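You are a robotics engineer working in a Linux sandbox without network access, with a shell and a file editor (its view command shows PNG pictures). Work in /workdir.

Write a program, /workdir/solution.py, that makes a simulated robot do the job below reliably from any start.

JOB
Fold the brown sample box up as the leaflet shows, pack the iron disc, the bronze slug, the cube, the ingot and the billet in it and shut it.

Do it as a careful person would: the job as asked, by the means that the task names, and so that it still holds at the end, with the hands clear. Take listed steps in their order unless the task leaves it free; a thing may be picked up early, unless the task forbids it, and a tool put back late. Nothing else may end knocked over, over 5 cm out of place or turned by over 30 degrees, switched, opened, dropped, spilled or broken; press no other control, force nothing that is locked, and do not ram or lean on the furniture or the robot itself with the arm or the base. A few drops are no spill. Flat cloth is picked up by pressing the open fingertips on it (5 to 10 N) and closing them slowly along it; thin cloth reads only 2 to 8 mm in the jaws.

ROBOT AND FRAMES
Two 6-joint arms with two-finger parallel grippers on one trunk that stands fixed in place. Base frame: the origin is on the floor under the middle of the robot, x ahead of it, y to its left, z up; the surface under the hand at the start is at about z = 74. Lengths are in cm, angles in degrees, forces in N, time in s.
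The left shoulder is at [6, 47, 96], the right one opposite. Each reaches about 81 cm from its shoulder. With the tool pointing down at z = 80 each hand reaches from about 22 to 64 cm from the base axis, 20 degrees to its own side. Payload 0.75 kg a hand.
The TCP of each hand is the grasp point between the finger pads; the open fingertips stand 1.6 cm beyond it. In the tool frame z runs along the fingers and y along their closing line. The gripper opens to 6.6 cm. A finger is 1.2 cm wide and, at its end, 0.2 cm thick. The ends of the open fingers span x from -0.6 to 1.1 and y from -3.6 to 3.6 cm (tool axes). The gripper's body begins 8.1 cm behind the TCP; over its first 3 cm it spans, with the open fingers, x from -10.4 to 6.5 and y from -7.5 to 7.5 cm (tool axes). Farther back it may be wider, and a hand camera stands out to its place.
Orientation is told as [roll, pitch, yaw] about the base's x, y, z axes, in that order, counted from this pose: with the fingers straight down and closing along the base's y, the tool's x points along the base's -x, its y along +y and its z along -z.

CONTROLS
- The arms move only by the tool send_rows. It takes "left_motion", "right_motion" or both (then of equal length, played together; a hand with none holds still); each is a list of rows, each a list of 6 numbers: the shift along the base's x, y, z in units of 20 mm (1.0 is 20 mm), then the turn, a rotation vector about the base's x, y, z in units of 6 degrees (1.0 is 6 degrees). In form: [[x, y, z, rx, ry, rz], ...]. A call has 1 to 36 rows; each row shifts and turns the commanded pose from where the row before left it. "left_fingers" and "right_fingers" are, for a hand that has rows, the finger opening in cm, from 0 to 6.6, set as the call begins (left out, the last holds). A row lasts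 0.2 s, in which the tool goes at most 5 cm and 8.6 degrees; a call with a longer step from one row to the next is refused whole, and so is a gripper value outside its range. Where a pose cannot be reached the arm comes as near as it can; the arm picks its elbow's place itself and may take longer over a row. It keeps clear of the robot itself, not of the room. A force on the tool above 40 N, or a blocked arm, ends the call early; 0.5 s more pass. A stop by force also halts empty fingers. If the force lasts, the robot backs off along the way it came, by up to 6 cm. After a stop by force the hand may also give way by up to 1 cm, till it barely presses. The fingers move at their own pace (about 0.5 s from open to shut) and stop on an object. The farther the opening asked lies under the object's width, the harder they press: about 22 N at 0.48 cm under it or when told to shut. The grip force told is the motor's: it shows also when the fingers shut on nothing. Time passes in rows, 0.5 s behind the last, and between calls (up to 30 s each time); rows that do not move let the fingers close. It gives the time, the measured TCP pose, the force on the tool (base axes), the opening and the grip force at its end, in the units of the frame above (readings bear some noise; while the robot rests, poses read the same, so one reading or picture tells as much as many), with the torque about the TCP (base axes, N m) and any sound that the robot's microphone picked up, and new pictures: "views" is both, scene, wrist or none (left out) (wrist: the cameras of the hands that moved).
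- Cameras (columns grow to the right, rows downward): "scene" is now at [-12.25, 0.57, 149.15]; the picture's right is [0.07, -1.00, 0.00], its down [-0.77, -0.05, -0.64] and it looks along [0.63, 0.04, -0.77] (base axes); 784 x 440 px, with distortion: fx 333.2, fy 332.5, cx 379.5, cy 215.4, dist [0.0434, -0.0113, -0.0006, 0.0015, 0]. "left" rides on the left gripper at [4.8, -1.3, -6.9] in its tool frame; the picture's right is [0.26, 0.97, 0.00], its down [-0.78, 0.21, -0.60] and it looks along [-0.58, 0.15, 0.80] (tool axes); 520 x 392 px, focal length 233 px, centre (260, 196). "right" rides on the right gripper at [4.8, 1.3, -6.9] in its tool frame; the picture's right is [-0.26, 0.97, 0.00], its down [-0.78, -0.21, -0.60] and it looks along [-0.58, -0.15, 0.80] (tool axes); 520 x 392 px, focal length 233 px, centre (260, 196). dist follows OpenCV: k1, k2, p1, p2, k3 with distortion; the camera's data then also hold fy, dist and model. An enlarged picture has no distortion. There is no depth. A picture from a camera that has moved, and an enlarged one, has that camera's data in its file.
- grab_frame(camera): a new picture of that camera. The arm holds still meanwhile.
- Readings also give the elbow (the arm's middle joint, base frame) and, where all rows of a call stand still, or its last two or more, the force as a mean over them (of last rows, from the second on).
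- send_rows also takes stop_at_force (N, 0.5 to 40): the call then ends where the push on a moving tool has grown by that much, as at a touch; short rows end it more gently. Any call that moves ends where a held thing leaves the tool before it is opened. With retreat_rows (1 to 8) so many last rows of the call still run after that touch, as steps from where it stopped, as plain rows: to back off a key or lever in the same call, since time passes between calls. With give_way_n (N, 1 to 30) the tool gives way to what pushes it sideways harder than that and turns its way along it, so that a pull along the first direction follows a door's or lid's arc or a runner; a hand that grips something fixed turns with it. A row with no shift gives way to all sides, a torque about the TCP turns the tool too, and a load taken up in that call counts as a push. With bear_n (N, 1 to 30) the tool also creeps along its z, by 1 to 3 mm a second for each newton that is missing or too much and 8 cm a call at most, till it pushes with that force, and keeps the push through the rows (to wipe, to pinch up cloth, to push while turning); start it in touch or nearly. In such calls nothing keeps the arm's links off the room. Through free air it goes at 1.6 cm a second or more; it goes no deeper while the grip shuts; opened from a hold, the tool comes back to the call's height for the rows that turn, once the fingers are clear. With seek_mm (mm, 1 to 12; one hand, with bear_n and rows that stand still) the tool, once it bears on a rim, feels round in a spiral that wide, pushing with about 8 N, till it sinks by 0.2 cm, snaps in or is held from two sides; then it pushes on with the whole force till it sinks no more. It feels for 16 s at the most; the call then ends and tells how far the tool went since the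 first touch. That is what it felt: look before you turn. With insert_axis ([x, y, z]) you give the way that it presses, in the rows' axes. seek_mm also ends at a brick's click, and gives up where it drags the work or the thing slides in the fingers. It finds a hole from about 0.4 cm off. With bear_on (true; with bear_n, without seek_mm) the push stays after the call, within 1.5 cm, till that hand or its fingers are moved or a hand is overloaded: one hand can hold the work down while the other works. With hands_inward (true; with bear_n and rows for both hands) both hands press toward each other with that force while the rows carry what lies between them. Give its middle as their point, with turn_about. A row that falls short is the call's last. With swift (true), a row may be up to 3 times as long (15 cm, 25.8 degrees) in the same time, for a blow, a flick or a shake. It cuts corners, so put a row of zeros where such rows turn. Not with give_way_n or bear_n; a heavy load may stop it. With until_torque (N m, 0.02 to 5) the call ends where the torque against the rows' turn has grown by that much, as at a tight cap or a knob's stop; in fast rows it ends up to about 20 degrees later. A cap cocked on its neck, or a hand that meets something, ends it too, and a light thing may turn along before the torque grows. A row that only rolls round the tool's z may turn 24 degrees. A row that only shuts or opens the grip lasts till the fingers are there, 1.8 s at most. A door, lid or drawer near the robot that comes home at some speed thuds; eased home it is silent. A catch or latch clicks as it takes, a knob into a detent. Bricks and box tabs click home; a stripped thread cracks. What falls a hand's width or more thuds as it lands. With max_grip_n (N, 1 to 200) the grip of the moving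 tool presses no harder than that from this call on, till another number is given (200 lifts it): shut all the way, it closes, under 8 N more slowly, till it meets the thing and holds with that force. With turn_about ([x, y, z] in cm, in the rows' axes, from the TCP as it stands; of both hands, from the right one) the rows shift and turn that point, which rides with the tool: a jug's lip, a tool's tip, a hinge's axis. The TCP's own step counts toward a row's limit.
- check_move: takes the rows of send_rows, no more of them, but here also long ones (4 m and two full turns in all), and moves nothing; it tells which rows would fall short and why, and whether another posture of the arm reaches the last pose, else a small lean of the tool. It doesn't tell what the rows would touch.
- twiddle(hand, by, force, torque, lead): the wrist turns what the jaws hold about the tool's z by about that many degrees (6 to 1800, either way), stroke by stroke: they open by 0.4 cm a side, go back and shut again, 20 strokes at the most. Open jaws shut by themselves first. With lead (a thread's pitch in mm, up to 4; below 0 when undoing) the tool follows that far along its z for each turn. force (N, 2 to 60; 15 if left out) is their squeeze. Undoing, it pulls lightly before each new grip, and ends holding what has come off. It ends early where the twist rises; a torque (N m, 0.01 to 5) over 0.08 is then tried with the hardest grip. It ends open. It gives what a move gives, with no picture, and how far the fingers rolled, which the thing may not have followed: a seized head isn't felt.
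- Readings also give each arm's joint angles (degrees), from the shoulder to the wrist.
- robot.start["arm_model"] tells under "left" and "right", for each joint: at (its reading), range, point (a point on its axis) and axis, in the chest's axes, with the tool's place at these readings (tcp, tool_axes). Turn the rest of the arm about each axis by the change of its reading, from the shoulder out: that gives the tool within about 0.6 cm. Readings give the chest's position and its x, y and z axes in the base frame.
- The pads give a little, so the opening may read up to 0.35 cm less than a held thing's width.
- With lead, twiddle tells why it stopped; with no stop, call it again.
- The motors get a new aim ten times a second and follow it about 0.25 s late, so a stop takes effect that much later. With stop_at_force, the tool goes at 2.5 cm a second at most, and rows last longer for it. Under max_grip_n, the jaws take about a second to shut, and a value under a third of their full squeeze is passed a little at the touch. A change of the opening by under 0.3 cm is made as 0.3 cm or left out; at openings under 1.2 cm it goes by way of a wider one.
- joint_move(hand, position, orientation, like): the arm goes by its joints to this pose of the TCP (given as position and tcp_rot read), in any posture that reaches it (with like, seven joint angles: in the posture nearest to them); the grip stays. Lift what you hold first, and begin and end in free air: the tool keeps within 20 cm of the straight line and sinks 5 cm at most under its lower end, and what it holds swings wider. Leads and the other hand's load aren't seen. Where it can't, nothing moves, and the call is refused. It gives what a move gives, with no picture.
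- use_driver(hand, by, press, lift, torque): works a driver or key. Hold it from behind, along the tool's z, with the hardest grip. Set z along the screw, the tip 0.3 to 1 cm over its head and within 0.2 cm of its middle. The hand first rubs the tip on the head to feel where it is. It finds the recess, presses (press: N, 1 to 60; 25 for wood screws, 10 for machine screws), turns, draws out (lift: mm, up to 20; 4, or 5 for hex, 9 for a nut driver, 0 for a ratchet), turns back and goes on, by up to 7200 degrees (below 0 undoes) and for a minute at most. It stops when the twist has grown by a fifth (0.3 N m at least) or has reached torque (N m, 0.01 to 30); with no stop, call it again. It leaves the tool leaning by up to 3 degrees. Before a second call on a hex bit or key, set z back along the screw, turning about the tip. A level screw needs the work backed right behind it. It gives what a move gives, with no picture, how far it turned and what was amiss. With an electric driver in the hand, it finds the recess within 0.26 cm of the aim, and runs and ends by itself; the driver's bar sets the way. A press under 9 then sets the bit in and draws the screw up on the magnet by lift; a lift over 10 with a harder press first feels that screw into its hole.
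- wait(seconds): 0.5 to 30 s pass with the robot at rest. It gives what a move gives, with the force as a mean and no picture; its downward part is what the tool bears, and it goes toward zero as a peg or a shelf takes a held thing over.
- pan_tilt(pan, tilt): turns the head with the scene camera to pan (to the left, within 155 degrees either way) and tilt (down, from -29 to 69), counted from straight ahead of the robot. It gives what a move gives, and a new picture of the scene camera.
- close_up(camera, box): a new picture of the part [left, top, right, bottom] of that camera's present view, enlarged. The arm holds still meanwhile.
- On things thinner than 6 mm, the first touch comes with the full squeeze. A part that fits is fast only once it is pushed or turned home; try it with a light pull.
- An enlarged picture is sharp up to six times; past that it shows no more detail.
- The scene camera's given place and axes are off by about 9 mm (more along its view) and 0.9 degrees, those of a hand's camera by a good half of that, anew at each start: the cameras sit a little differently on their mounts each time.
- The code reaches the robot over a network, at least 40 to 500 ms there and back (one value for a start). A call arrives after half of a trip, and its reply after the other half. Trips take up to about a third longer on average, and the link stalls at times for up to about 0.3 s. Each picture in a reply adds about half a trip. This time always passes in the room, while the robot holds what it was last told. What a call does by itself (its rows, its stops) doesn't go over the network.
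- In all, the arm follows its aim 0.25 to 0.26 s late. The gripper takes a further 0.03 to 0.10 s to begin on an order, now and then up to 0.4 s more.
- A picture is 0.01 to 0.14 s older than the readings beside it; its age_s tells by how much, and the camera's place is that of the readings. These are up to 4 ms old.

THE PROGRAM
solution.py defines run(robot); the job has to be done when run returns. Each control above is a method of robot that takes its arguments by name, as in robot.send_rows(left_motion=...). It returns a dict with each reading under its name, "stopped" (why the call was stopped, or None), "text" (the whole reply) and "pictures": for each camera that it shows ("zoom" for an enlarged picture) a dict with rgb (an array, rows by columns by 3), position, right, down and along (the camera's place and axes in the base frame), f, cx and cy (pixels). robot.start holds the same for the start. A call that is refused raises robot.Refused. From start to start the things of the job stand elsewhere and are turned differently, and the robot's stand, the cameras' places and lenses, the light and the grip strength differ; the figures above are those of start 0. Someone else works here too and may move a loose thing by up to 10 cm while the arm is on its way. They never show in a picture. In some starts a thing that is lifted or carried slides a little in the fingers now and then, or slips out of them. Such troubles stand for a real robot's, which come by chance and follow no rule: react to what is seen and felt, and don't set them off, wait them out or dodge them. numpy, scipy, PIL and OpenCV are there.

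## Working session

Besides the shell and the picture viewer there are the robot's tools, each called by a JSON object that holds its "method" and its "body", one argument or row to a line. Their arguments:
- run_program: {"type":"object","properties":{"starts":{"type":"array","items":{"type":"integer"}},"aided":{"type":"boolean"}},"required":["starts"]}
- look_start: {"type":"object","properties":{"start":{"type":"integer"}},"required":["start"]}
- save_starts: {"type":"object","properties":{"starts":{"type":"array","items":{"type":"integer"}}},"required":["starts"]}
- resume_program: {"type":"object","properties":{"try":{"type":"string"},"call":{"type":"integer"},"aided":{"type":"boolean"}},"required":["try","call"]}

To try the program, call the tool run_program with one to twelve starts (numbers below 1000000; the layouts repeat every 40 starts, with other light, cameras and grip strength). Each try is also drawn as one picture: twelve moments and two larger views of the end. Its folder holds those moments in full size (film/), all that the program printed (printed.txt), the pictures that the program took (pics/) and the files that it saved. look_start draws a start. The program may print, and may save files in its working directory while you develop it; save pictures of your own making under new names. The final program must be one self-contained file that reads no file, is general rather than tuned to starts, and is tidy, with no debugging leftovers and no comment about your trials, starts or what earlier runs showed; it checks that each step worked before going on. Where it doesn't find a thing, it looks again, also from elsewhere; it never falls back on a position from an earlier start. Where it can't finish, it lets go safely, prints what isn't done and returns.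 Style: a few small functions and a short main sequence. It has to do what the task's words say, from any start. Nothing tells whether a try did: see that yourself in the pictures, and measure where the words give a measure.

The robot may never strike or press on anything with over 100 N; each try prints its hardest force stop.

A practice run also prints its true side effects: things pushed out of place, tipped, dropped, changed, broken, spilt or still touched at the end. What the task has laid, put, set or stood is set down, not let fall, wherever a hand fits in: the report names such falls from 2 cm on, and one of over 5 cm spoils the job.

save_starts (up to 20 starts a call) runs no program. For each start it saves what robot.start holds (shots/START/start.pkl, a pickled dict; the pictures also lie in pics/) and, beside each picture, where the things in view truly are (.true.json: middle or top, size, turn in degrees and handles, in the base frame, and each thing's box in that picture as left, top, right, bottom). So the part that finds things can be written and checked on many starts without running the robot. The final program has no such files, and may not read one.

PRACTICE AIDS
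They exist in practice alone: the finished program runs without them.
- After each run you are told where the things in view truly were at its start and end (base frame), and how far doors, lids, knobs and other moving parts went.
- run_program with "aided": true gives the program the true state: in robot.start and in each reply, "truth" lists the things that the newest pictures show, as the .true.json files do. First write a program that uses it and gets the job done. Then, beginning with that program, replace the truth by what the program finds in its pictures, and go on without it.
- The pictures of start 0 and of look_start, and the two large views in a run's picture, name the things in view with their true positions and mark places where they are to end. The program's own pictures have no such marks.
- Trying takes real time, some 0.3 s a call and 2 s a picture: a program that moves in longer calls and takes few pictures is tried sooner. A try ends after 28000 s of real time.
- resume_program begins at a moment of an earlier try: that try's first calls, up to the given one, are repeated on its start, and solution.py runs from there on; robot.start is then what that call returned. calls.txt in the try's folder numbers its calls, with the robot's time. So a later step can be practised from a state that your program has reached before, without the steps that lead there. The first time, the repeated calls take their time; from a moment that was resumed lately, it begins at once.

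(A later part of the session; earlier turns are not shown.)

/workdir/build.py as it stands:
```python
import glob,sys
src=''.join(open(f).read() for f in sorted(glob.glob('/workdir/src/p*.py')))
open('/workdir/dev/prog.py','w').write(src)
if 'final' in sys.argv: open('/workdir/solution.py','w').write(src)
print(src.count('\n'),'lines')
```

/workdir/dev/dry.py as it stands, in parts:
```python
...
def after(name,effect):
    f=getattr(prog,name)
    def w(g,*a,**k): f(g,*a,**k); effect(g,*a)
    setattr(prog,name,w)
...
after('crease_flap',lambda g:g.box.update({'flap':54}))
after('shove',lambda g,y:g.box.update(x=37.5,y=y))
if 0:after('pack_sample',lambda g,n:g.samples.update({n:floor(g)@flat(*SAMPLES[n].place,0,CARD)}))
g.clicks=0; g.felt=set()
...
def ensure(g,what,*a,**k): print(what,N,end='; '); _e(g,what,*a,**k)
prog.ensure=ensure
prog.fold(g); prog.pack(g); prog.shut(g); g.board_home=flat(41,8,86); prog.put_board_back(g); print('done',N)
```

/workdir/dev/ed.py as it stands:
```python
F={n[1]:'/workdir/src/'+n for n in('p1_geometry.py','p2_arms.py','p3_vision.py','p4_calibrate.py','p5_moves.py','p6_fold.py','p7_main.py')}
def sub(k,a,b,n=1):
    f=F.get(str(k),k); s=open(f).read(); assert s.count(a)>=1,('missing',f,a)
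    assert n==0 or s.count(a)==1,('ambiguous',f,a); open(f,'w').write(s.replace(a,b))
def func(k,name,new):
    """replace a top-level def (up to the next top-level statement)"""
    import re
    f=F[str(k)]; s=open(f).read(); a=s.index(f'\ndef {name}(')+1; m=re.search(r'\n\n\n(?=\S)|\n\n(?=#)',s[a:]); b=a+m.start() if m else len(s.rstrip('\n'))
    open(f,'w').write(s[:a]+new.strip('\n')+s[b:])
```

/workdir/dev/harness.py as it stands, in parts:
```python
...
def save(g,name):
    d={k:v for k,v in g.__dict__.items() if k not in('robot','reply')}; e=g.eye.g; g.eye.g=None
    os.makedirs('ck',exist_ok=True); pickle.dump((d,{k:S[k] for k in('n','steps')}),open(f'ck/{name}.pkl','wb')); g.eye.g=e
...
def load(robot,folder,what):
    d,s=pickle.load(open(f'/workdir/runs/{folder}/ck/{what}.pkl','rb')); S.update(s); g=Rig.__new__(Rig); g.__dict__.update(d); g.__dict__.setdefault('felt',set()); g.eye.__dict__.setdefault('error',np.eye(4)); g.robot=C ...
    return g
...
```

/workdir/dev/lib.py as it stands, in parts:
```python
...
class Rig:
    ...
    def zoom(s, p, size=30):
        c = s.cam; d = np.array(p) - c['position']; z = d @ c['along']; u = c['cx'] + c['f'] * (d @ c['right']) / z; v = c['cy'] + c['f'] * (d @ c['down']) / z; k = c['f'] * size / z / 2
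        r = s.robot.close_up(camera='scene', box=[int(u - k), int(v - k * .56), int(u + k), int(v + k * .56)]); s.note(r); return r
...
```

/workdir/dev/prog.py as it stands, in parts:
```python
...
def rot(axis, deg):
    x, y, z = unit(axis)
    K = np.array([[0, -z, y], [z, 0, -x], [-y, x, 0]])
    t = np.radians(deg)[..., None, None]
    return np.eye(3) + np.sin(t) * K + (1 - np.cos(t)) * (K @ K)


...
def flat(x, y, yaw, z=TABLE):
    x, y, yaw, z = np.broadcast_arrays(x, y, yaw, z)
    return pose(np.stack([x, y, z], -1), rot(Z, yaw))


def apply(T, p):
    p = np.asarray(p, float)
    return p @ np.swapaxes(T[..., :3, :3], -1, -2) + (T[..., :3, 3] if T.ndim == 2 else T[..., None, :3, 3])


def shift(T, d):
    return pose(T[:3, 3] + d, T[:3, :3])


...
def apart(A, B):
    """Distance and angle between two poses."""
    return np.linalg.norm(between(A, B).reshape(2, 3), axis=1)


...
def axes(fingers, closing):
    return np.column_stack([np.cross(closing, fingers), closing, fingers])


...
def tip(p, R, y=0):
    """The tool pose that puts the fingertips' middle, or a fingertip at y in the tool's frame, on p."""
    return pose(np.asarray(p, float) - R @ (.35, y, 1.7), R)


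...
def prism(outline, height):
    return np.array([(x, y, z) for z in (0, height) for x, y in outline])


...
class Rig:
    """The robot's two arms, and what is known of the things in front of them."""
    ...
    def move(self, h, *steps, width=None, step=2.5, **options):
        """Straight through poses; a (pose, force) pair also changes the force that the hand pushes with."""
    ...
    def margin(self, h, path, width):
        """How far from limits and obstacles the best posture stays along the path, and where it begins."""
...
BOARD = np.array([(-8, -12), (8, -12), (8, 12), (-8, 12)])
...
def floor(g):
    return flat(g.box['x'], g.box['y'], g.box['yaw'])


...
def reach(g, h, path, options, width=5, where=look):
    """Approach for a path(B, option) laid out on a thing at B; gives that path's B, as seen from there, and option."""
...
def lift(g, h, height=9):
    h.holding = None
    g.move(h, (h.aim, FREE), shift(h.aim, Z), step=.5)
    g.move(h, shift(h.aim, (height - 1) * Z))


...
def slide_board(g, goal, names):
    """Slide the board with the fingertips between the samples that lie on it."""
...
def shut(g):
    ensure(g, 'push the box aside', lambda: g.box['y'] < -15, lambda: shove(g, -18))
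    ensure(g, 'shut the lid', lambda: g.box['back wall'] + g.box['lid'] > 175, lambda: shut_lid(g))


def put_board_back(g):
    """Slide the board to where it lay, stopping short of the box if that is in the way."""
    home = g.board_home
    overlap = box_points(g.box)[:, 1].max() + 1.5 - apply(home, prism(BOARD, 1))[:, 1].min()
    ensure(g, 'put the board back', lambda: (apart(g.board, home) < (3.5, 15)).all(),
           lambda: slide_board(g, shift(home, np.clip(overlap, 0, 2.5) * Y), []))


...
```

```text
truly, at the start (base frame, cm): brown sample box middle [45.5, -28.0, 74.1], turned -156.0 degrees; iron disc middle [52.8, 23.1, 75.9], turned -17.0 degrees; brown sample box inside top [45.6, -28.2, 74.3], turned -156.0 degrees; bronze slug middle [44.4, 19.7, 75.9], turned -10.0 degrees; cube middle [52.0, 14.7, 76.0], turned -3.0 degrees; ingot middle [43.6, 11.3, 75.9], turned 4.0 degrees; billet middle [51.2, 6.4, 75.9], turned 11.0 degrees; brown sample box inner wall middle [39.1, -13.9, 74.1], turned to 0.0 degrees (shut 90.0, open 0.0); brown sample box wall top middle [40.1, -16.2, 74.1], turned to -0.0 degrees (shut 90.0, open 0.0); brown sample box front wall middle [41.2, -18.5, 74.1], turned to -0.0 degrees (shut 90.0, open 0.0); brown sample box right front ear middle [30.7, -23.0, 74.1], turned to -0.0 degrees (shut 90.0, open 0.0); round robin board middle [48.0, 15.0, 74.5], turned -5.0 degrees; brown sample box left front ear middle [51.5, -13.6, 74.1], turned to -0.0 degrees (shut 90.0, open 0.0); brown sample box right side middle [35.1, -32.8, 74.1], turned to 0.0 degrees (shut 90.0, open 0.0); brown sample box left side middle [55.9, -23.3, 74.1], turned to 0.0 degrees (shut 90.0, open 0.0); brown sample box back wall middle [49.8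, -37.5, 74.1], turned to -0.0 degrees (shut 90.0, open 0.0)
truly, at the end (base frame, cm): brown sample box middle [37.0, -18.5, 74.1], turned -180.0 degrees; brown sample box inside top [37.0, -18.6, 74.3], turned -180.0 degrees; brown sample box right back ear middle [30.5, -26.4, 76.4], turned to 89.4 degrees (shut 90.0, open 0.0); brown sample box back wall middle [37.1, -26.7, 76.4], turned to 87.4 degrees (shut 90.0, open 0.0); brown sample box right lid wing middle [28.6, -19.0, 76.6], turned to 97.4 degrees (shut 90.0, open 0.0); brown sample box lid middle [37.0, -19.2, 78.3], turned to 95.1 degrees (shut 90.0, open 0.0); brown sample box left back ear middle [43.7, -26.3, 76.4], turned to 89.4 degrees (shut 90.0, open 0.0); brown sample box right side middle [27.9, -18.5, 76.4], turned to 90.0 degrees (shut 90.0, open 0.0); brown sample box left lid wing middle [45.5, -18.9, 76.6], turned to 96.9 degrees (shut 90.0, open 0.0); brown sample box left side middle [46.2, -18.4, 76.4], turned to 89.8 degrees (shut 90.0, open 0.0); brown sample box wall top middle [37.0, -10.6, 78.6], turned to 94.8 degrees (shut 90.0, open 0.0)
truly, parts that move: brown sample box inner wall turns from 90 (shut) to 0 (open) degrees: 0 at the start, 0 to 109.3 on the way, 84.3 at the end; brown sample box wall top turns from 90 (shut) to 0 (open) degrees: -0 at the start, -0 to 97.7 on the way, 94.8 at the end; brown sample box front wall turns from 90 (shut) to 0 (open) degrees: -0 at the start, -0 to 90 on the way, 89.4 at the end; brown sample box right front ear turns from 90 (shut) to 0 (open) degrees: -0 at the start, -12.8 to 130 on the way, 89.6 at the end; brown sample box left front ear turns from 90 (shut) to 0 (open) degrees: -0 at the start, -11.6 to 128.4 on the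 way, 89.6 at the end; brown sample box right side turns from 90 (shut) to 0 (open) degrees: 0 at the start, 0 to 140.6 on the way, 90 at the end; brown sample box left side turns from 90 (shut) to 0 (open) degrees: 0 at the start, -1 to 140 on the way, 89.8 at the end; brown sample box back wall turns from 90 (shut) to 0 (open) degrees: -0 at the start, -1.4 to 87.6 on the way, 87.4 at the end
pack the billet: stopped in row 5 (left hand): the held thing left the tool; the commanded pose is now the measured one

start 27: the program ran to its end; ended at 991 s after 626 calls; force stops 0; side effects: none; picture: runs/103_start27/film.png
truly, at the start (base frame, cm): brown sample box middle [45.3, -32.4, 74.1], turned 155.0 degrees; iron disc middle [46.4, 28.9, 75.9], turned 18.0 degrees; brown sample box inside top [45.3, -32.5, 74.3], turned 155.0 degrees; bronze slug middle [41.6, 21.3, 75.9], turned 25.0 degrees; cube middle [50.6, 21.7, 76.0], turned 32.0 degrees; ingot middle [45.8, 14.0, 75.9], turned 39.0 degrees; billet middle [54.8, 14.4, 75.9], turned 46.0 degrees; round robin board middle [47.2, 19.6, 74.5], turned 30.0 degrees; brown sample box right front ear middle [39.5, -17.9, 74.1], turned to -0.0 degrees (shut 90.0, open 0.0); brown sample box right side middle [35.0, -27.5, 74.1], turned to 0.0 degrees (shut 90.0, open 0.0); brown sample box inner wall middle [51.9, -18.3, 74.1], turned to 0.0 degrees (shut 90.0, open 0.0); brown sample box wall top middle [50.9, -20.6, 74.1], turned to -0.0 degrees (shut 90.0, open 0.0); brown sample box front wall middle [49.8, -23.0, 74.1], turned to -0.0 degrees (shut 90.0, open 0.0); brown sample box right back ear middle [30.6, -36.9, 74.1], turned to 0.0 degrees (shut 90.0, open 0.0); brown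 sample box left front ear middle [60.2, -27.6, 74.1], turned to -0.0 degrees (shut 90.0, open 0.0); brown sample box back wall middle [40.9, -41.8, 74.1], turned to -0.0 degrees (shut 90.0, open 0.0)
truly, at the end (base frame, cm): brown sample box middle [37.1, -18.1, 74.1], turned 180.0 degrees; brown sample box inside top [37.1, -18.2, 74.3], turned 180.0 degrees; brown sample box right back ear middle [30.4, -25.9, 76.4], turned to 89.4 degrees (shut 90.0, open 0.0); brown sample box back wall middle [37.0, -26.3, 76.4], turned to 87.4 degrees (shut 90.0, open 0.0); brown sample box right lid wing middle [28.6, -18.5, 76.6], turned to 97.6 degrees (shut 90.0, open 0.0); brown sample box left back ear middle [43.6, -26.0, 76.4], turned to 89.4 degrees (shut 90.0, open 0.0); brown sample box lid middle [37.1, -18.8, 78.3], turned to 95.1 degrees (shut 90.0, open 0.0); brown sample box right side middle [27.9, -18.0, 76.4], turned to 90.3 degrees (shut 90.0, open 0.0); brown sample box left lid wing middle [45.6, -18.6, 76.6], turned to 95.4 degrees (shut 90.0, open 0.0); brown sample box left side middle [46.2, -18.1, 76.4], turned to 89.7 degrees (shut 90.0, open 0.0)
truly, parts that move: brown sample box right front ear turns from 90 (shut) to 0 (open) degrees: -0 at the start, -13.6 to 127 on the way, 89.6 at the end; brown sample box right side turns from 90 (shut) to 0 (open) degrees: 0 at the start, 0 to 140.9 on the way, 90.3 at the end; brown sample box inner wall turns from 90 (shut) to 0 (open) degrees: 0 at the start, 0 to 109.9 on the way, 84.4 at the end; brown sample box wall top turns from 90 (shut) to 0 (open) degrees: -0 at the start, -0 to 97.6 on the way, 94.7 at the end; brown sample box front wall turns from 90 (shut) to 0 (open) degrees: -0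 at the start, -0 to 90 on the way, 89.4 at the end; brown sample box right back ear turns from 90 (shut) to 0 (open) degrees: 0 at the start, -13.6 to 158.6 on the way, 89.4 at the end; brown sample box left front ear turns from 90 (shut) to 0 (open) degrees: -0 at the start, -12.2 to 127.7 on the way, 89.6 at the end; brown sample box back wall turns from 90 (shut) to 0 (open) degrees: -0 at the start, -1.4 to 90.6 on the way, 87.4 at the end
fold the right wing: stopped in row 16 (right hand): the held thing left the tool; the commanded pose is now the measured one

start 28: the program ran to its end; ended at 994 s after 633 calls; force stops 0; side effects: none; picture: runs/103_start28/film.png
truly, at the start (base frame, cm): brown sample box middle [38.2, -33.1, 74.1], turned -174.0 degrees; iron disc middle [29.8, -3.6, 75.9], turned 109.0 degrees; brown sample box inside top [38.2, -33.3, 74.3], turned -174.0 degrees; bronze slug middle [37.6, -8.2, 75.9], turned 116.0 degrees; cube middle [37.0, 0.8, 76.0], turned 123.0 degrees; ingot middle [44.8, -3.8, 75.9], turned 130.0 degrees; billet middle [44.2, 5.2, 75.9], turned 137.0 degrees; round robin board middle [39.2, -2.5, 74.5], turned 121.0 degrees; brown sample box back wall middle [39.3, -43.5, 74.1], turned to -0.0 degrees (shut 90.0, open 0.0); brown sample box left back ear middle [50.6, -42.2, 74.1], turned to 0.0 degrees (shut 90.0, open 0.0); brown sample box left side middle [49.5, -31.9, 74.1], turned to 0.0 degrees (shut 90.0, open 0.0); brown sample box right back ear middle [27.9, -44.6, 74.1], turned to 0.0 degrees (shut 90.0, open 0.0); brown sample box right side middle [26.8, -34.3, 74.1], turned to 0.0 degrees (shut 90.0, open 0.0); brown sample box lid middle [40.3, -53.3, 74.1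], turned to 0.0 degrees (shut 90.0, open 0.0); brown sample box front wall middle [37.1, -22.7, 74.1], turned to -0.0 degrees (shut 90.0, open 0.0); brown sample box inner wall middle [36.5, -17.6, 74.1], turned to 0.0 degrees (shut 90.0, open 0.0)
truly, at the end (base frame, cm): brown sample box middle [38.2, -20.9, 74.1], turned -170.0 degrees; iron disc middle [41.9, -22.6, 75.2], turned 120.0 degrees; brown sample box inside top [38.2, -21.0, 74.3], turned -170.0 degrees; bronze slug middle [34.9, -23.8, 75.2], turned 126.0 degrees; cube middle [37.8, -17.9, 75.3], turned 9.0 degrees; ingot middle [42.2, -17.2, 75.2], turned 100.0 degrees; brown sample box right back ear middle [33.0, -29.7, 76.4], turned to 89.4 degrees (shut 90.0, open 0.0); brown sample box back wall middle [39.5, -29.0, 76.4], turned to 87.3 degrees (shut 90.0, open 0.0); brown sample box right lid wing middle [29.9, -22.7, 76.7], turned to 96.6 degrees (shut 90.0, open 0.0); brown sample box right side middle [29.2, -22.4, 76.4], turned to 90.3 degrees (shut 90.0, open 0.0); brown sample box lid middle [38.3, -21.6, 78.4], turned to 94.4 degrees (shut 90.0, open 0.0); brown sample box left back ear middle [46.0, -27.5, 76.4], turned to 89.4 degrees (shut 90.0, open 0.0); brown sample box right front ear middle [30.7, -14.2, 76.4], turned to 89.6 degrees (shut 90.0, open 0.0); brown sample box wall top middle [36.9, -13.1, 78.6], turned to 94.7 degrees (shut 90.0, open 0.0); brown sample box left lid wing middle [46.6, -19.9, 76.7], turned to 98.9 degrees (shut 90.0, open 0.0); brown sample box lid flap middle [37.0, -13.9, 76.4], turned to 85.2 degrees (shut 90.0, open 0.0)
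truly, parts that move: brown sample box back wall turns from 90 (shut) to 0 (open) degrees: -0 at the start, -1.4 to 87.4 on the way, 87.3 at the end; brown sample box left back ear turns from 90 (shut) to 0 (open) degrees: 0 at the start, -12.7 to 164.1 on the way, 89.4 at the end; brown sample box left side turns from 90 (shut) to 0 (open) degrees: 0 at the start, -0.9 to 140.5 on the way, 89.8 at the end; brown sample box right back ear turns from 90 (shut) to 0 (open) degrees: 0 at the start, -16.2 to 156.9 on the way, 89.4 at the end; brown sample box right side turns from 90 (shut) to 0 (open) degrees: 0 at the start, 0 to 141.9 on the way, 90.3 at the end; brown sample box lid turns from 90 (shut) to 0 (open) degrees: 0 at the start, -7.2 to 94.4 on the way, 94.4 at the end; brown sample box front wall turns from 90 (shut) to 0 (open) degrees: -0 at the start, -0 to 90.5 on the way, 89.4 at the end; brown sample box inner wall turns from 90 (shut) to 0 (open) degrees: 0 at the start, 0 to 109.4 on the way, 84.4 at the end

start 29: the program ran to its end; ended at 1076 s after 669 calls; force stops 0; side effects: none; picture: runs/103_start29/film.png
truly, at the start (base frame, cm): brown sample box middle [36.4, -22.8, 74.1], turned 147.0 degrees; iron disc middle [34.5, 12.3, 75.9], turned 58.0 degrees; brown sample box inside top [36.3, -23.0, 74.3], turned 147.0 degrees; bronze slug middle [35.6, 3.3, 75.9], turned 65.0 degrees; cube middle [42.3, 9.3, 76.0], turned 72.0 degrees; ingot middle [43.5, 0.4, 75.9], turned 79.0 degrees; billet middle [50.2, 6.4, 75.9], turned 86.0 degrees; round robin board middle [41.0, 5.6, 74.5], turned 70.0 degrees; brown sample box front wall middle [42.0, -14.1, 74.1], turned to -0.0 degrees (shut 90.0, open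 0.0); brown sample box wall top middle [43.5, -11.9, 74.1], turned to -0.0 degrees (shut 90.0, open 0.0); brown sample box right side middle [26.8, -16.6, 74.1], turned to 0.0 degrees (shut 90.0, open 0.0); brown sample box inner wall middle [44.8, -9.7, 74.1], turned to 0.0 degrees (shut 90.0, open 0.0); brown sample box right front ear middle [32.6, -7.7, 74.1], turned to -0.0 degrees (shut 90.0, open 0.0); brown sample box left side middle [46.0, -29.0, 74.1], turned to 0.0 degrees (shut 90.0, open 0.0); brown sample box back wall middle [30.7, -31.6, 74.1], turned to -0.0 degrees (shut 90.0, open 0.0); brown sample box left front ear middle [51.8, -20.0, 74.1], turned to -0.0 degrees (shut 90.0, open 0.0)
truly, at the end (base frame, cm): brown sample box middle [37.1, -17.9, 74.1], turned -179.0 degrees; iron disc middle [40.4, -20.2, 75.2], turned 65.0 degrees; brown sample box inside top [37.1, -18.1, 74.3], turned -179.0 degrees; bronze slug middle [33.6, -20.2, 75.2], turned 63.0 degrees; cube middle [36.9, -14.5, 75.3], turned 89.0 degrees; ingot middle [41.7, -14.8, 75.2], turned 90.0 degrees; brown sample box right back ear middle [30.5, -25.8, 76.4], turned to 89.4 degrees (shut 90.0, open 0.0); brown sample box back wall middle [37.1, -26.2, 76.4], turned to 87.4 degrees (shut 90.0, open 0.0); brown sample box right lid wing middle [28.5, -18.5, 76.6], turned to 95.7 degrees (shut 90.0, open 0.0); brown sample box left back ear middle [43.8, -25.7, 76.4], turned to 89.4 degrees (shut 90.0, open 0.0); brown sample box lid middle [37.1, -18.6, 78.3], turned to 95.1 degrees (shut 90.0, open 0.0); brown sample box right side middle [27.9, -18.0, 76.4], turned to 90.2 degrees (shut 90.0, open 0.0); brown sample box left lid wing middle [45.6, -18.3, 76.6], turned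 to 96.2 degrees (shut 90.0, open 0.0); brown sample box left side middle [46.2, -17.8, 76.4], turned to 89.8 degrees (shut 90.0, open 0.0)
truly, parts that move: brown sample box front wall turns from 90 (shut) to 0 (open) degrees: -0 at the start, -0 to 89.9 on the way, 89.4 at the end; brown sample box wall top turns from 90 (shut) to 0 (open) degrees: -0 at the start, -0 to 97.6 on the way, 94.9 at the end; brown sample box right side turns from 90 (shut) to 0 (open) degrees: 0 at the start, 0 to 140.9 on the way, 90.2 at the end; brown sample box inner wall turns from 90 (shut) to 0 (open) degrees: 0 at the start, 0 to 108.4 on the way, 84.2 at the end; brown sample box right front ear turns from 90 (shut) to 0 (open) degrees: -0 at the start, -13.6 to 126 on the way, 89.6 at the end; brown sample box left side turns from 90 (shut) to 0 (open) degrees: 0 at the start, -0.8 to 140.2 on the way, 89.8 at the end; brown sample box back wall turns from 90 (shut) to 0 (open) degrees: -0 at the start, -1.4 to 88.4 on the way, 87.4 at the end; brown sample box left front ear turns from 90 (shut) to 0 (open) degrees: -0 at the start, -11.9 to 127.6 on the way, 89.6 at the end
crease the front wall: stopped in row 10 (right hand): the held thing left the tool; the commanded pose is now the measured one
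pack the iron disc: stopped in row 5 (left hand): the held thing left the tool; the commanded pose is now the measured one
pack the bronze slug: stopped in row 4 (left hand): the held thing left the tool; the commanded pose is now the measured one

start 30: the program ran to its end; ended at 1099 s after 656 calls; force stops 0; side effects: none; picture: runs/103_start30/film.png
truly, at the start (base frame, cm): brown sample box middle [42.1, -27.0, 74.1], turned -164.0 degrees; iron disc middle [37.0, 12.3, 75.9], turned -3.0 degrees; brown sample box inside top [42.1, -27.2, 74.3], turned -164.0 degrees; bronze slug middle [29.8, 6.9, 75.9], turned 4.0 degrees; cube middle [38.3, 4.0, 76.0], turned 11.0 degrees; ingot middle [31.1, -1.4, 75.9], turned 18.0 degrees; billet middle [39.7, -4.2, 75.9], turned 25.0 degrees; round robin board middle [34.4, 3.3, 74.5], turned 9.0 degrees; brown sample box right side middle [31.1, -30.1, 74.1], turned to 0.0 degrees (shut 90.0, open 0.0); brown sample box right back ear middle [34.0, -40.1, 74.1], turned to 0.0 degrees (shut 90.0, open 0.0); brown sample box right front ear middle [28.2, -19.9, 74.1], turned to -0.0 degrees (shut 90.0, open 0.0); brown sample box back wall middle [44.9, -37.0, 74.1], turned to -0.0 degrees (shut 90.0, open 0.0); brown sample box front wall middle [39.2, -17.0, 74.1], turned to -0.0 degrees (shut 90.0, open 0.0); brown sample box wall top middle [38.5, -14.5, 74.1], turned to -0.0 degrees (shut 90.0, open 0.0); brown sample box inner wall middle [37.8, -12.0, 74.1], turned to 0.0 degrees (shut 90.0, open 0.0); brown sample box left side middle [53.1, -23.9, 74.1], turned to 0.0 degrees (shut 90.0, open 0.0)
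truly, at the end (base frame, cm): brown sample box middle [36.4, -17.7, 74.1], turned -179.0 degrees; brown sample box inside top [36.4, -17.9, 74.3], turned -179.0 degrees; ingot middle [41.0, -14.9, 75.2], turned -119.0 degrees; billet middle [31.9, -15.1, 75.2], turned -89.0 degrees; brown sample box right back ear middle [29.9, -25.6, 76.4], turned to 89.4 degrees (shut 90.0, open 0.0); brown sample box back wall middle [36.5, -26.0, 76.4], turned to 87.4 degrees (shut 90.0, open 0.0); brown sample box right lid wing middle [28.0, -18.3, 76.6], turned to 100.1 degrees (shut 90.0, open 0.0); brown sample box left back ear middle [43.1, -25.5, 76.4], turned to 89.4 degrees (shut 90.0, open 0.0); brown sample box lid middle [36.4, -18.4, 78.3], turned to 95.0 degrees (shut 90.0, open 0.0); brown sample box right side middle [27.3, -17.8, 76.4], turned to 90.4 degrees (shut 90.0, open 0.0); brown sample box left lid wing middle [44.8, -18.1, 76.6], turned to 101.4 degrees (shut 90.0, open 0.0); brown sample box left side middle [45.6, -17.6, 76.4], turned to 89.8 degrees (shut 90.0, open 0.0); brown sample box wall top middle [36.3, -9.9, 78.6], turned to 94.8 degrees (shut 90.0, open 0.0)
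truly, parts that move: brown sample box right side turns from 90 (shut) to 0 (open) degrees: 0 at the start, 0 to 140.1 on the way, 90.4 at the end; brown sample box right back ear turns from 90 (shut) to 0 (open) degrees: 0 at the start, -11.7 to 158.2 on the way, 89.4 at the end; brown sample box right front ear turns from 90 (shut) to 0 (open) degrees: -0 at the start, -11.8 to 129.8 on the way, 89.6 at the end; brown sample box back wall turns from 90 (shut) to 0 (open) degrees: -0 at the start, -1.4 to 87.6 on the way, 87.4 at the end; brown sample box front wall turns from 90 (shut) to 0 (open) degrees: -0 at the start, -0 to 90.5 on the way, 89.4 at the end; brown sample box wall top turns from 90 (shut) to 0 (open) degrees: -0 at the start, -0 to 97.6 on the way, 94.8 at the end; brown sample box inner wall turns from 90 (shut) to 0 (open) degrees: 0 at the start, 0 to 107.8 on the way, 84.3 at the end; brown sample box left side turns from 90 (shut) to 0 (open) degrees: 0 at the start, -0.6 to 139.7 on the way, 89.8 at the end
fold the right wing: stopped in row 4 (right hand): the held thing left the tool; the commanded pose is now the measured one

start 31: the program ran to its end; ended at 1021 s after 599 calls; force stops 0; side effects: none; picture: runs/103_start31/film.png
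truly, at the start (base frame, cm): brown sample box middle [43.0, -12.6, 74.1], turned -162.0 degrees; iron disc middle [45.1, 32.1, 75.9], turned -15.0 degrees; brown sample box inside top [43.1, -12.7, 74.3], turned -162.0 degrees; bronze slug middle [36.9, 28.4, 75.9], turned -8.0 degrees; cube middle [44.6, 23.7, 76.0], turned -1.0 degrees; ingot middle [36.4, 20.0, 75.9], turned 6.0 degrees; billet middle [44.1, 15.3, 75.9], turned 13.0 degrees; round robin board middle [40.6, 23.8, 74.5], turned -3.0 degrees; brown sample box right front ear middle [28.9, -5.8, 74.1], turned to -0.0 degrees (shut 90.0, open 0.0); brown sample box front wall middle [39.9, -2.6, 74.1], turned to -0.0 degrees (shut 90.0, open 0.0); brown sample box wall top middle [39.1, -0.1, 74.1], turned to -0.0 degrees (shut 90.0, open 0.0); brown sample box right side middle [32.1, -16.0, 74.1], turned to 0.0 degrees (shut 90.0, open 0.0); brown sample box inner wall middle [38.3, 2.3, 74.1], turned to 0.0 degrees (shut 90.0, open 0.0); brown sample box left front ear middle [50.7, 1.1, 74.1], turned to -0.0 degrees (shut 90.0, open 0.0); brown sample box right back ear middle [35.3, -25.9, 74.1], turned to 0.0 degrees (shut 90.0, open 0.0); brown sample box back wall middle [46.2, -22.5, 74.1], turned to -0.0 degrees (shut 90.0, open 0.0)
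truly, at the end (base frame, cm): brown sample box middle [37.5, -17.9, 74.1], turned 180.0 degrees; brown sample box inside top [37.5, -18.0, 74.3], turned 180.0 degrees; brown sample box right back ear middle [30.9, -25.7, 76.4], turned to 89.4 degrees (shut 90.0, open 0.0); brown sample box back wall middle [37.5, -26.1, 76.4], turned to 87.4 degrees (shut 90.0, open 0.0); brown sample box left back ear middle [44.1, -25.8, 76.4], turned to 89.4 degrees (shut 90.0, open 0.0); brown sample box right lid wing middle [29.0, -18.3, 76.6], turned to 96.6 degrees (shut 90.0, open 0.0); brown sample box lid middle [37.5, -18.6, 78.3], turned to 95.1 degrees (shut 90.0, open 0.0); brown sample box right side middle [28.4, -17.8, 76.4], turned to 90.1 degrees (shut 90.0, open 0.0); round robin board middle [39.8, 23.3, 74.5], turned -3.0 degrees; brown sample box left lid wing middle [46.0, -18.4, 76.6], turned to 96.1 degrees (shut 90.0, open 0.0); brown sample box left side middle [46.7, -17.9, 76.4], turned to 89.8 degrees (shut 90.0, open 0.0)
truly, parts that move: brown sample box right front ear turns from 90 (shut) to 0 (open) degrees: -0 at the start, -14.3 to 125.9 on the way, 89.6 at the end; brown sample box front wall turns from 90 (shut) to 0 (open) degrees: -0 at the start, -0 to 90 on the way, 89.4 at the end; brown sample box wall top turns from 90 (shut) to 0 (open) degrees: -0 at the start, -0 to 97.5 on the way, 94.9 at the end; brown sample box right side turns from 90 (shut) to 0 (open) degrees: 0 at the start, 0 to 141.3 on the way, 90.1 at the end; brown sample box inner wall turns from 90 (shut) to 0 (open) degrees: 0 at the start, 0 to 108.4 on the way, 84.2 at the end; brown sample box left front ear turns from 90 (shut) to 0 (open) degrees: -0 at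 the start, -13.9 to 127.5 on the way, 89.6 at the end; brown sample box right back ear turns from 90 (shut) to 0 (open) degrees: 0 at the start, -14.2 to 156.7 on the way, 89.4 at the end; brown sample box back wall turns from 90 (shut) to 0 (open) degrees: -0 at the start, -1.4 to 87.7 on the way, 87.4 at the end
```

```bash
cd /workdir; ls runs/103_start20 runs/103_start20/film; cat mont.py; ls runs/103_start20/pics | wc -l; ls runs/103_start20/pics | tail -30; tail -5 runs/103_start20/calls.txt | cut -c1-200
```

```text
runs/103_start20:
calls.txt
film
film.png
pics
printed.txt
solution.py

runs/103_start20/film:
00_0s.png
01_36s.png
02_74s.png
03_125s.png
04_176s.png
05_249s.png
06_358s.png
07_497s.png
08_650s.png
09_804s.png
10_941s.png
11_1068s.png
import sys
from PIL import Image
def mont(files,out,cols=2,scale=1):
    ims=[Image.open(f).convert('RGB') for f in files]
    ims=[i.resize((int(i.width*scale),int(i.height*scale)),Image.LANCZOS) for i in ims]
    w=max(i.width for i in ims);h=max(i.height for i in ims)
    W=Image.new('RGB',(w*cols,h*((len(ims)+cols-1)//cols)))
    for k,i in enumerate(ims): W.paste(i,((k%cols)*w,(k//cols)*h))
    W.save(out)
if __name__=='__main__':
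    mont(sys.argv[4:],sys.argv[1],int(sys.argv[2]),float(sys.argv[3]))
448
672_zoom.json
672_zoom.png
673_zoom.json
673_zoom.png
675_zoom.json
675_zoom.png
682_zoom.json
682_zoom.png
683_zoom.json
683_zoom.png
684_zoom.json
684_zoom.png
686_zoom.json
686_zoom.png
696_zoom.json
696_zoom.png
697_zoom.json
697_zoom.png
698_zoom.json
698_zoom.png
700_zoom.json
700_zoom.png
701_zoom.json
701_zoom.png
709_zoom.json
709_zoom.png
710_zoom.json
710_zoom.png
711_zoom.json
711_zoom.png
650 1065.1 s send_rows
651 1067.2 s joint_move
652 1067.4 s close_up
653 1067.8 s close_up
654 1068.2 s close_up
```

View /workdir/runs/103_start28/film.png

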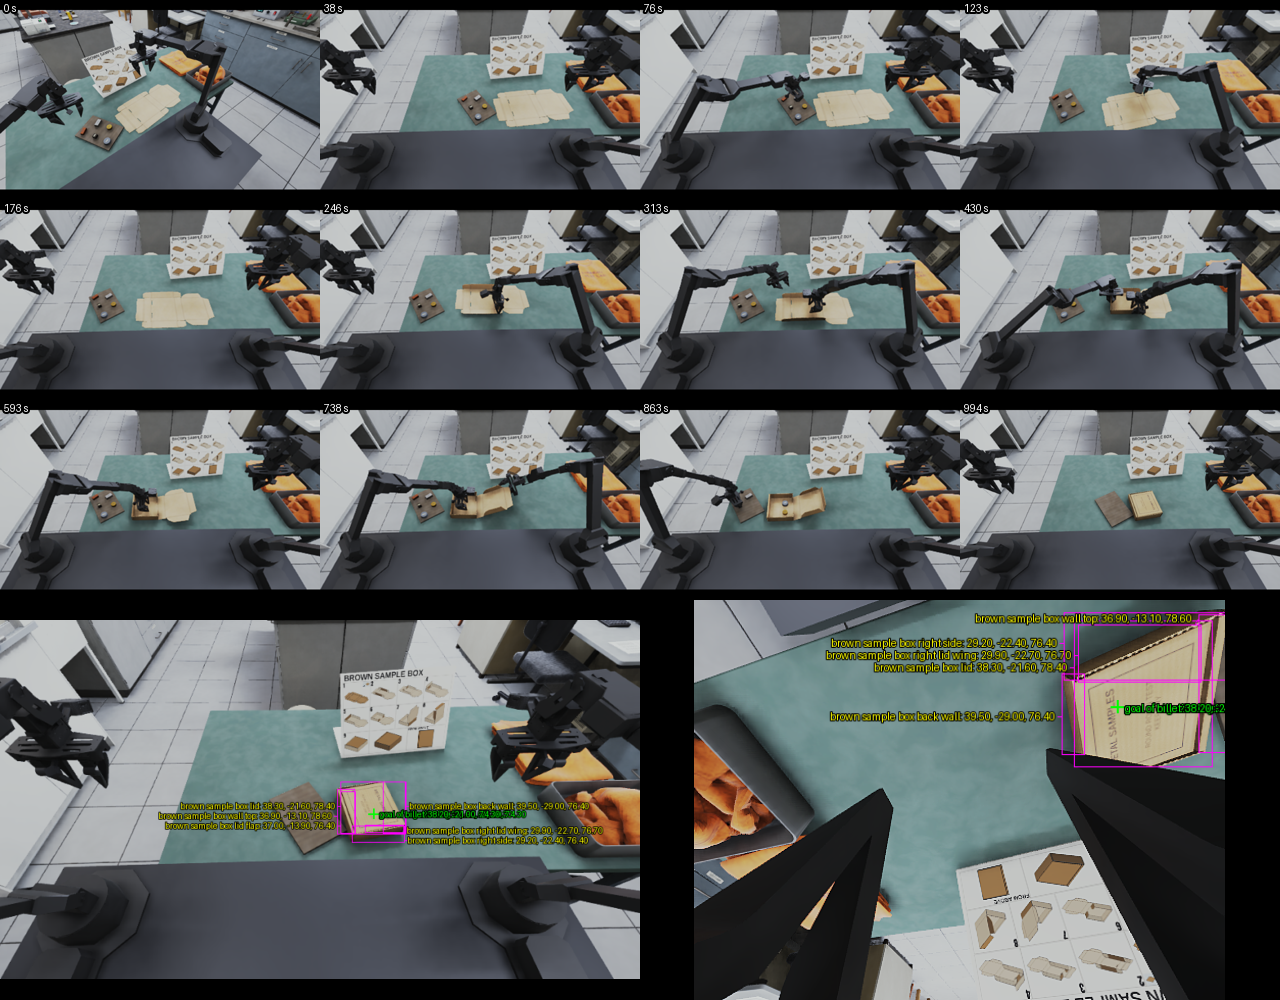

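```bash
cd /workdir && python3 - <<'E'
from PIL import Image, ImageDraw
import glob
ims=[]
for s in range(20,32):
    f=sorted(glob.glob(f'runs/103_start{s}/film/11_*'))[0]
    im=Image.open(f).convert('RGB'); w,h=im.size
    im=im.crop((int(w*.3),int(h*.3),int(w*.72),int(h*.75))).resize((420,254),Image.LANCZOS); ImageDraw.Draw(im).text((4,4),str(s),fill='yellow'); ims.append(im)
W=Image.new('RGB',(420*3,254*4))
for k,i in enumerate(ims): W.paste(i,((k%3)*420,(k//3)*254))
W.save('/tmp/ends.png')
E
```

```text
(no output)
```

View /tmp/ends.png

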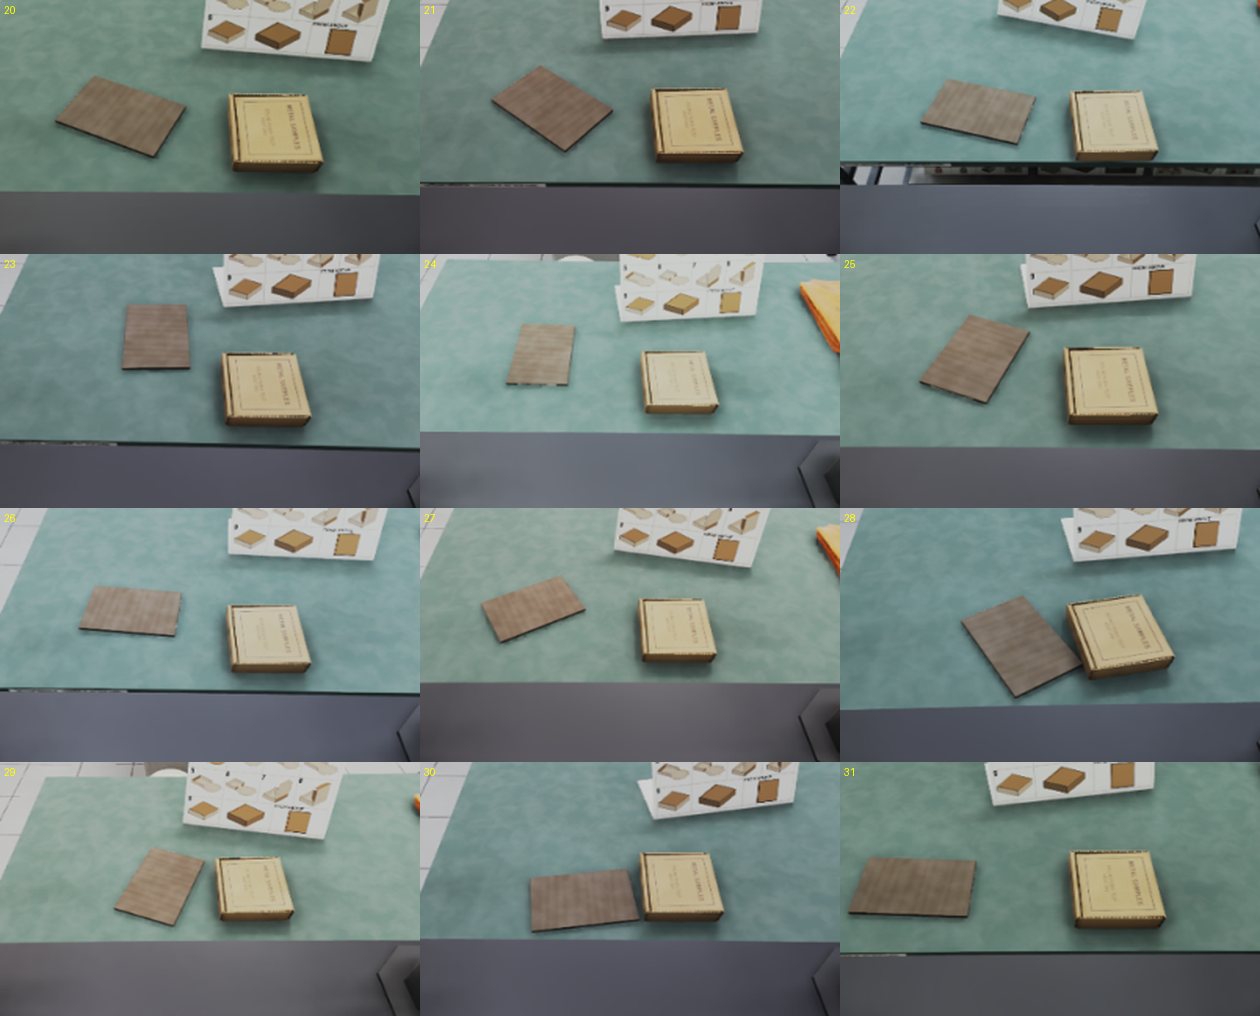

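```bash
cd /workdir && python3 - <<'E'
from PIL import Image, ImageDraw
import glob
ims=[]
for s in range(20,32):
    f=sorted(glob.glob(f'runs/103_start{s}/pics/*zoom.png'))[-13]
    im=Image.open(f).convert('RGB').resize((420,238),Image.LANCZOS); ImageDraw.Draw(im).text((4,4),str(s),fill='yellow'); ims.append(im)
W=Image.new('RGB',(420*3,238*4))
for k,i in enumerate(ims): W.paste(i,((k%3)*420,(k//3)*238))
W.save('/tmp/ends.png')
E
```

```text
(no output)
```

View /tmp/ends.png

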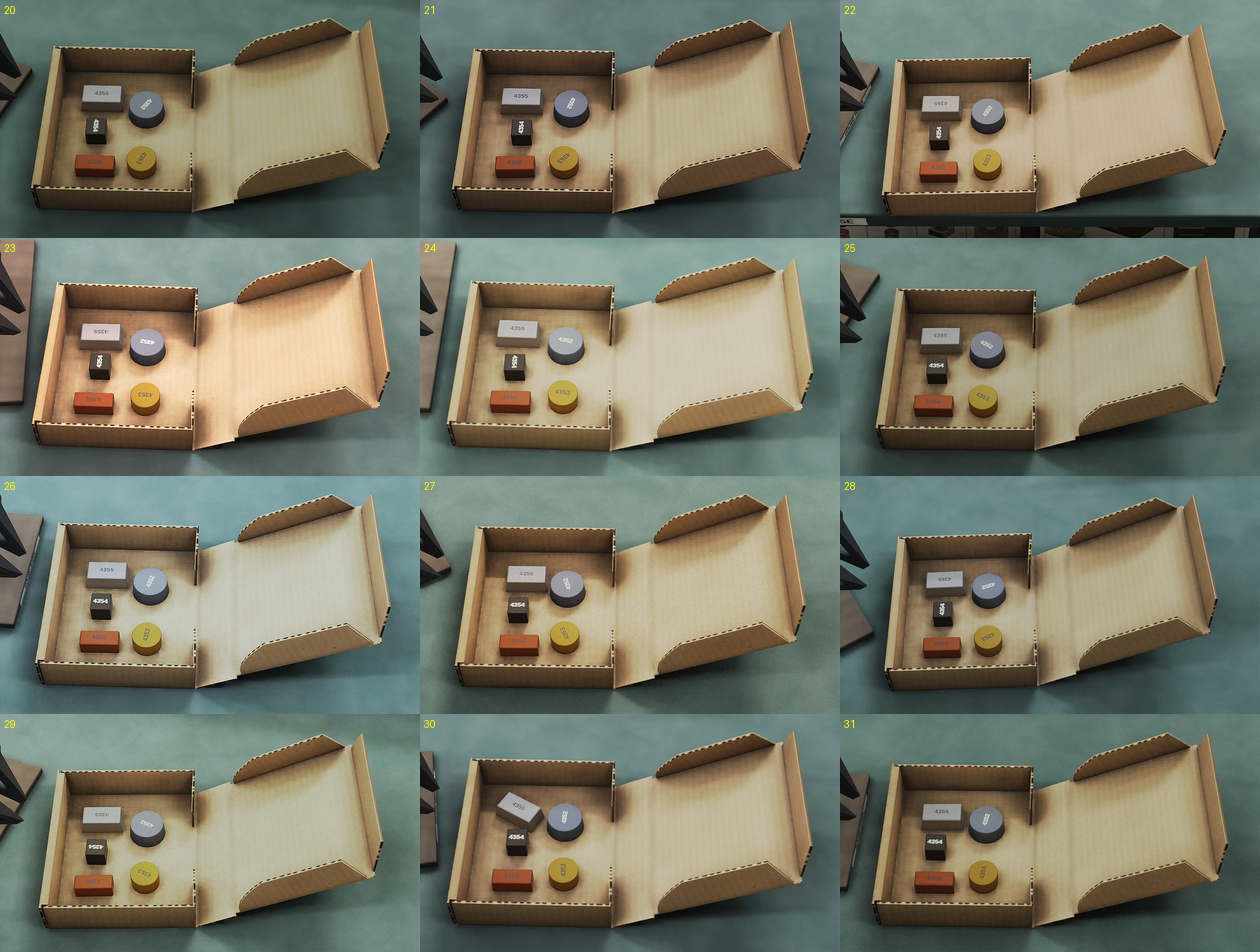

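```bash
cd /workdir && cat > /tmp/m.py <<'E'
import sys,pickle,glob,json; sys.path.insert(0,'/workdir/dev')
from prog import *
for run in('102_start2','102_start10','102_start44'):
    d,_=pickle.load(open(f'/workdir/runs/{run}/ck/put the board back.pkl','rb'))
    g=Rig.__new__(Rig); g.__dict__.update(d); B=floor(g)
    for h,tilts in((g.left,(35,45,55)),(g.right,(0,10))):
      for tilt in tilts:
        out=[]
        for y in(-20,-22,-24,-26,-28,-30):
            def path(k):
                P = tip((0, -8.6, 1.5), rot(X, tilt) @ axes(-Z, k * X))
                return [B @ shift(P, (0, -1.9, 7.5)), B @ shift(P, -1.9 * Y), flat(37.5, y, 180) @ P]
            out.append(round(max(g.margin(h,path(k),5)[0] for k in(1,-1)),1))
        print(run,h.name,tilt,[float(o) for o in out])
low=[]
for f in glob.glob('/workdir/shots/*/pics/*scene*.true.json'):
    d=json.load(open(f))
    for t in (d if isinstance(d,list) else d.get('things',d)):
        if t['name']=='round robin board': low.append(round(float(apply(flat(*t['centre'][:2],t['yaw']),prism(BOARD,1))[:,1].min()),1))
print(sorted(low))
E
python3 /tmp/m.py
```

```text
102_start2 left 35 [11.0, 6.7, 0.9, -inf, -inf, -inf]
102_start2 left 45 [12.7, 9.3, 5.7, 0.6, -8.4, -inf]
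102_start2 left 55 [8.0, 8.0, 6.5, 2.5, -2.8, -inf]
102_start2 right 0 [20.0, 20.0, 20.0, 20.0, 20.0, 20.0]
102_start2 right 10 [20.0, 20.0, 20.0, 20.0, 20.0, 20.0]
102_start10 left 35 [11.7, 7.6, 2.3, -inf, -inf, -inf]
102_start10 left 45 [13.3, 10.0, 6.5, 1.8, -5.5, -inf]
102_start10 left 55 [8.0, 8.0, 7.2, 3.4, -1.5, -9.3]
102_start10 right 0 [20.0, 20.0, 20.0, 20.0, 20.0, 20.0]
102_start10 right 10 [20.0, 20.0, 20.0, 20.0, 20.0, 20.0]
102_start44 left 35 [11.7, 7.6, 2.1, -inf, -inf, -inf]
102_start44 left 45 [13.3, 10.0, 6.5, 1.7, -5.8, -inf]
102_start44 left 55 [8.0, 8.0, 7.2, 3.3, -1.6, -9.3]
102_start44 right 0 [20.0, 20.0, 20.0, 20.0, 20.0, 20.0]
102_start44 right 10 [20.0, 20.0, 20.0, 20.0, 20.0, 20.0]
[-11.7, -11.5, -10.7, -9.9, -9.9, -9.4, -9.2, -8.2, -5.2, -3.1, -1.9, -0.7, -0.4, 4.0, 4.4, 4.6, 5.5, 6.0, 8.5]
```

```bash
cd /workdir && for d in runs/096_* runs/097_* runs/102_*; do echo -n "$(basename $d): "; grep -E " board \[" $d/log.txt | python3 -c "
import sys,re
last=None;o=[]
for l in sys.stdin:
    m=re.match(r'#(\d+) board \[\s*(\S+)\s+(\S+)\s*\] (\S+)',l); p=(float(m[2]),float(m[3]))
    if last is None or abs(p[0]-last[0])+abs(p[1]-last[1])>1.5: o.append('#%s(%.0f,%.0f)'%(m[1],*p))
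    last=p
print(' '.join(o),end=' ')"; grep -hE "moved" $d/log.txt | head -3 | tr '\n' ' '; echo; done
```

```text
096_start0: #6(39,15) #78(41,27) 
096_start1: #6(38,9) #78(41,33) #669(37,9) 
096_start13: #6(47,1) #57(46,3) #78(44,32) 
096_start15: #6(44,3) #78(43,30) #611(43,4) 
096_start3: #6(32,20) #97(41,33) #651(31,18) 
096_start5: #6(43,3) #57(44,2) #78(44,32) 
096_start6: #6(50,5) #78(45,31) #662(49,5) 
096_start8: #6(45,15) #80(44,28) #652(44,13) 
097_start0: #6(39,15) #78(41,26) #621(38,14) 
097_start10: #6(44,4) #78(44,32) 
097_start11: #6(52,10) #80(44,31) #626(52,10) 
097_start12: #6(47,20) #78(44,30) #611(47,20) 
097_start14: #6(53,7) #78(45,32) #635(52,6) 
097_start16: #6(50,5) #78(44,32) #642(49,5) 
097_start17: #6(43,2) #78(43,31) #738(42,4) 
097_start19: #6(38,18) #57(40,17) #78(41,31) 
097_start2: #6(49,6) #57(51,4) #78(44,31) 
097_start4: #6(48,18) #78(44,32) 
097_start7: #6(49,11) #78(44,31) #629(48,11) 
097_start9: #6(50,15) #57(50,13) #78(44,32) #627(49,13) 
102_start10: #6(44,4) #82(44,31) #641(43,5) 
102_start13: #6(47,1) #61(46,3) #82(44,33) #624(45,5) 
102_start16: #6(50,5) #82(44,32) #622(49,5) 
102_start19: #6(38,18) #61(40,17) #82(41,31) #649(39,17) 
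102_start2: #6(49,6) #61(51,4) #82(44,31) #633(50,4) 
102_start40: #6(39,12) #61(39,14) #82(41,27) #649(38,13) 
102_start44: #6(51,19) #63(48,18) #84(44,32) #609(47,18) 
102_start46: #6(51,6) #82(45,31) #614(50,5) 
102_start47: #6(50,12) #82(44,32) #615(48,10) 
102_start48: #6(45,15) #63(44,14) #84(44,28) #653(44,14) 
102_start5: #6(43,3) #61(44,2) #82(44,32) #677(43,4) 
102_start57: #6(43,2) #82(43,30) #639(42,4) 
```

```bash
cd /workdir && python3 - <<'E'
import sys; sys.path.insert(0,'dev')
from ed import *
func(7,'shove','''
def shove(g, h, y, tilt):
    """Push the box to the right by its front wall."""
    def path(B, k):
        P = tip((0, -8.6, 1.5), rot(X, tilt) @ axes(-Z, k * X))
        return [B @ shift(P, (0, -1.9, 7.5)), B @ shift(P, -1.9 * Y), flat(37.5, y, 180) @ P]
    B, k = reach(g, h, path, (1, -1))
    over, *way = path(B, k)
    g.move(h, shift(over, -4 * Z), width=6.6)
    g.move(h, *way, step=1)
    g.box.update(x=37.5, y=y, yaw=180)
    g.move(h, shift(h.aim, 2 * Y))
    lift(g, h)
''')
sub(7,"""    ensure(g, 'push the box aside', lambda: g.box['y'] < -15, lambda: shove(g, -18))
""","""    ensure(g, 'push the box before the right hand', lambda: g.box['y'] < -15, lambda: shove(g, g.left, -18, 35))
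""")
func(7,'put_board_back','''
def put_board_back(g):
    home = g.board_home
    clear = apply(home, prism(BOARD, 1))[:, 1].min() - 10
    ensure(g, 'push the box out of the way', lambda: g.box['y'] < clear, lambda: shove(g, g.right, clear - 2, 20))
    ensure(g, 'put the board back', lambda: (apart(g.board, home) < (3.5, 15)).all(), lambda: slide_board(g, home, []))
''')
sub('dev/dry.py',"after('shove',lambda g,y:g.box.update(x=37.5,y=y))\n","")
sub('dev/dry.py',"flat(41,8,86)","flat(39,-2.5,121)")
E
python3 build.py final && awk 'length>120 {print FILENAME":"FNR": "length}' src/*.py; python3 dev/dry.py 093_start18 | tail -2 | cut -c1-900; grep -n "" runs/103_start28/calls.txt | tail -32
```

```text
1542 lines
fold the right back ear in [140, 44]; crease the back wall [148, 48];    margin 6.1 left crease_wall
raise the back wall [176, 56]; crease the right wing [191, 62]; fold the right wing [203, 66]; crease the left wing [212, 69]; fold the left wing [224, 73]; fold the flap [233, 76]; pack the iron disc [255, 83]; pack the bronze slug [265, 86]; pack the cube [275, 89]; pack the ingot [285, 92]; pack the billet [295, 95]; push the box before the right hand [305, 98]; shut the lid [312, 101]; push the box out of the way [321, 105]; put the board back [328, 108]; done [336, 109]
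602:602 937.0 s send_rows
603:603 938.4 s send_rows
604:604 940.7 s joint_move
605:605 940.8 s close_up
606:606 941.4 s close_up
607:607 942.2 s close_up
608:608 944.7 s joint_move
609:609 944.8 s close_up
610:610 953.1 s send_rows
611:611 958.1 s send_rows
612:612 960.1 s send_rows
613:613 961.1 s send_rows
614:614 965.7 s wait
615:615 967.3 s send_rows
616:616 968.5 s send_rows
617:617 970.4 s joint_move
618:618 970.5 s close_up
619:619 972.2 s close_up
620:620 972.4 s close_up
621:621 974.3 s joint_move
622:622 974.4 s close_up
623:623 974.6 s close_up
624:624 976.4 s send_rows
625:625 978.4 s send_rows
626:626 986.1 s send_rows
627:627 987.3 s send_rows
628:628 989.3 s send_rows
629:629 990.8 s send_rows
630:630 993.2 s joint_move
631:631 993.3 s close_up
632:632 993.5 s close_up
633:633 993.8 s close_up
```

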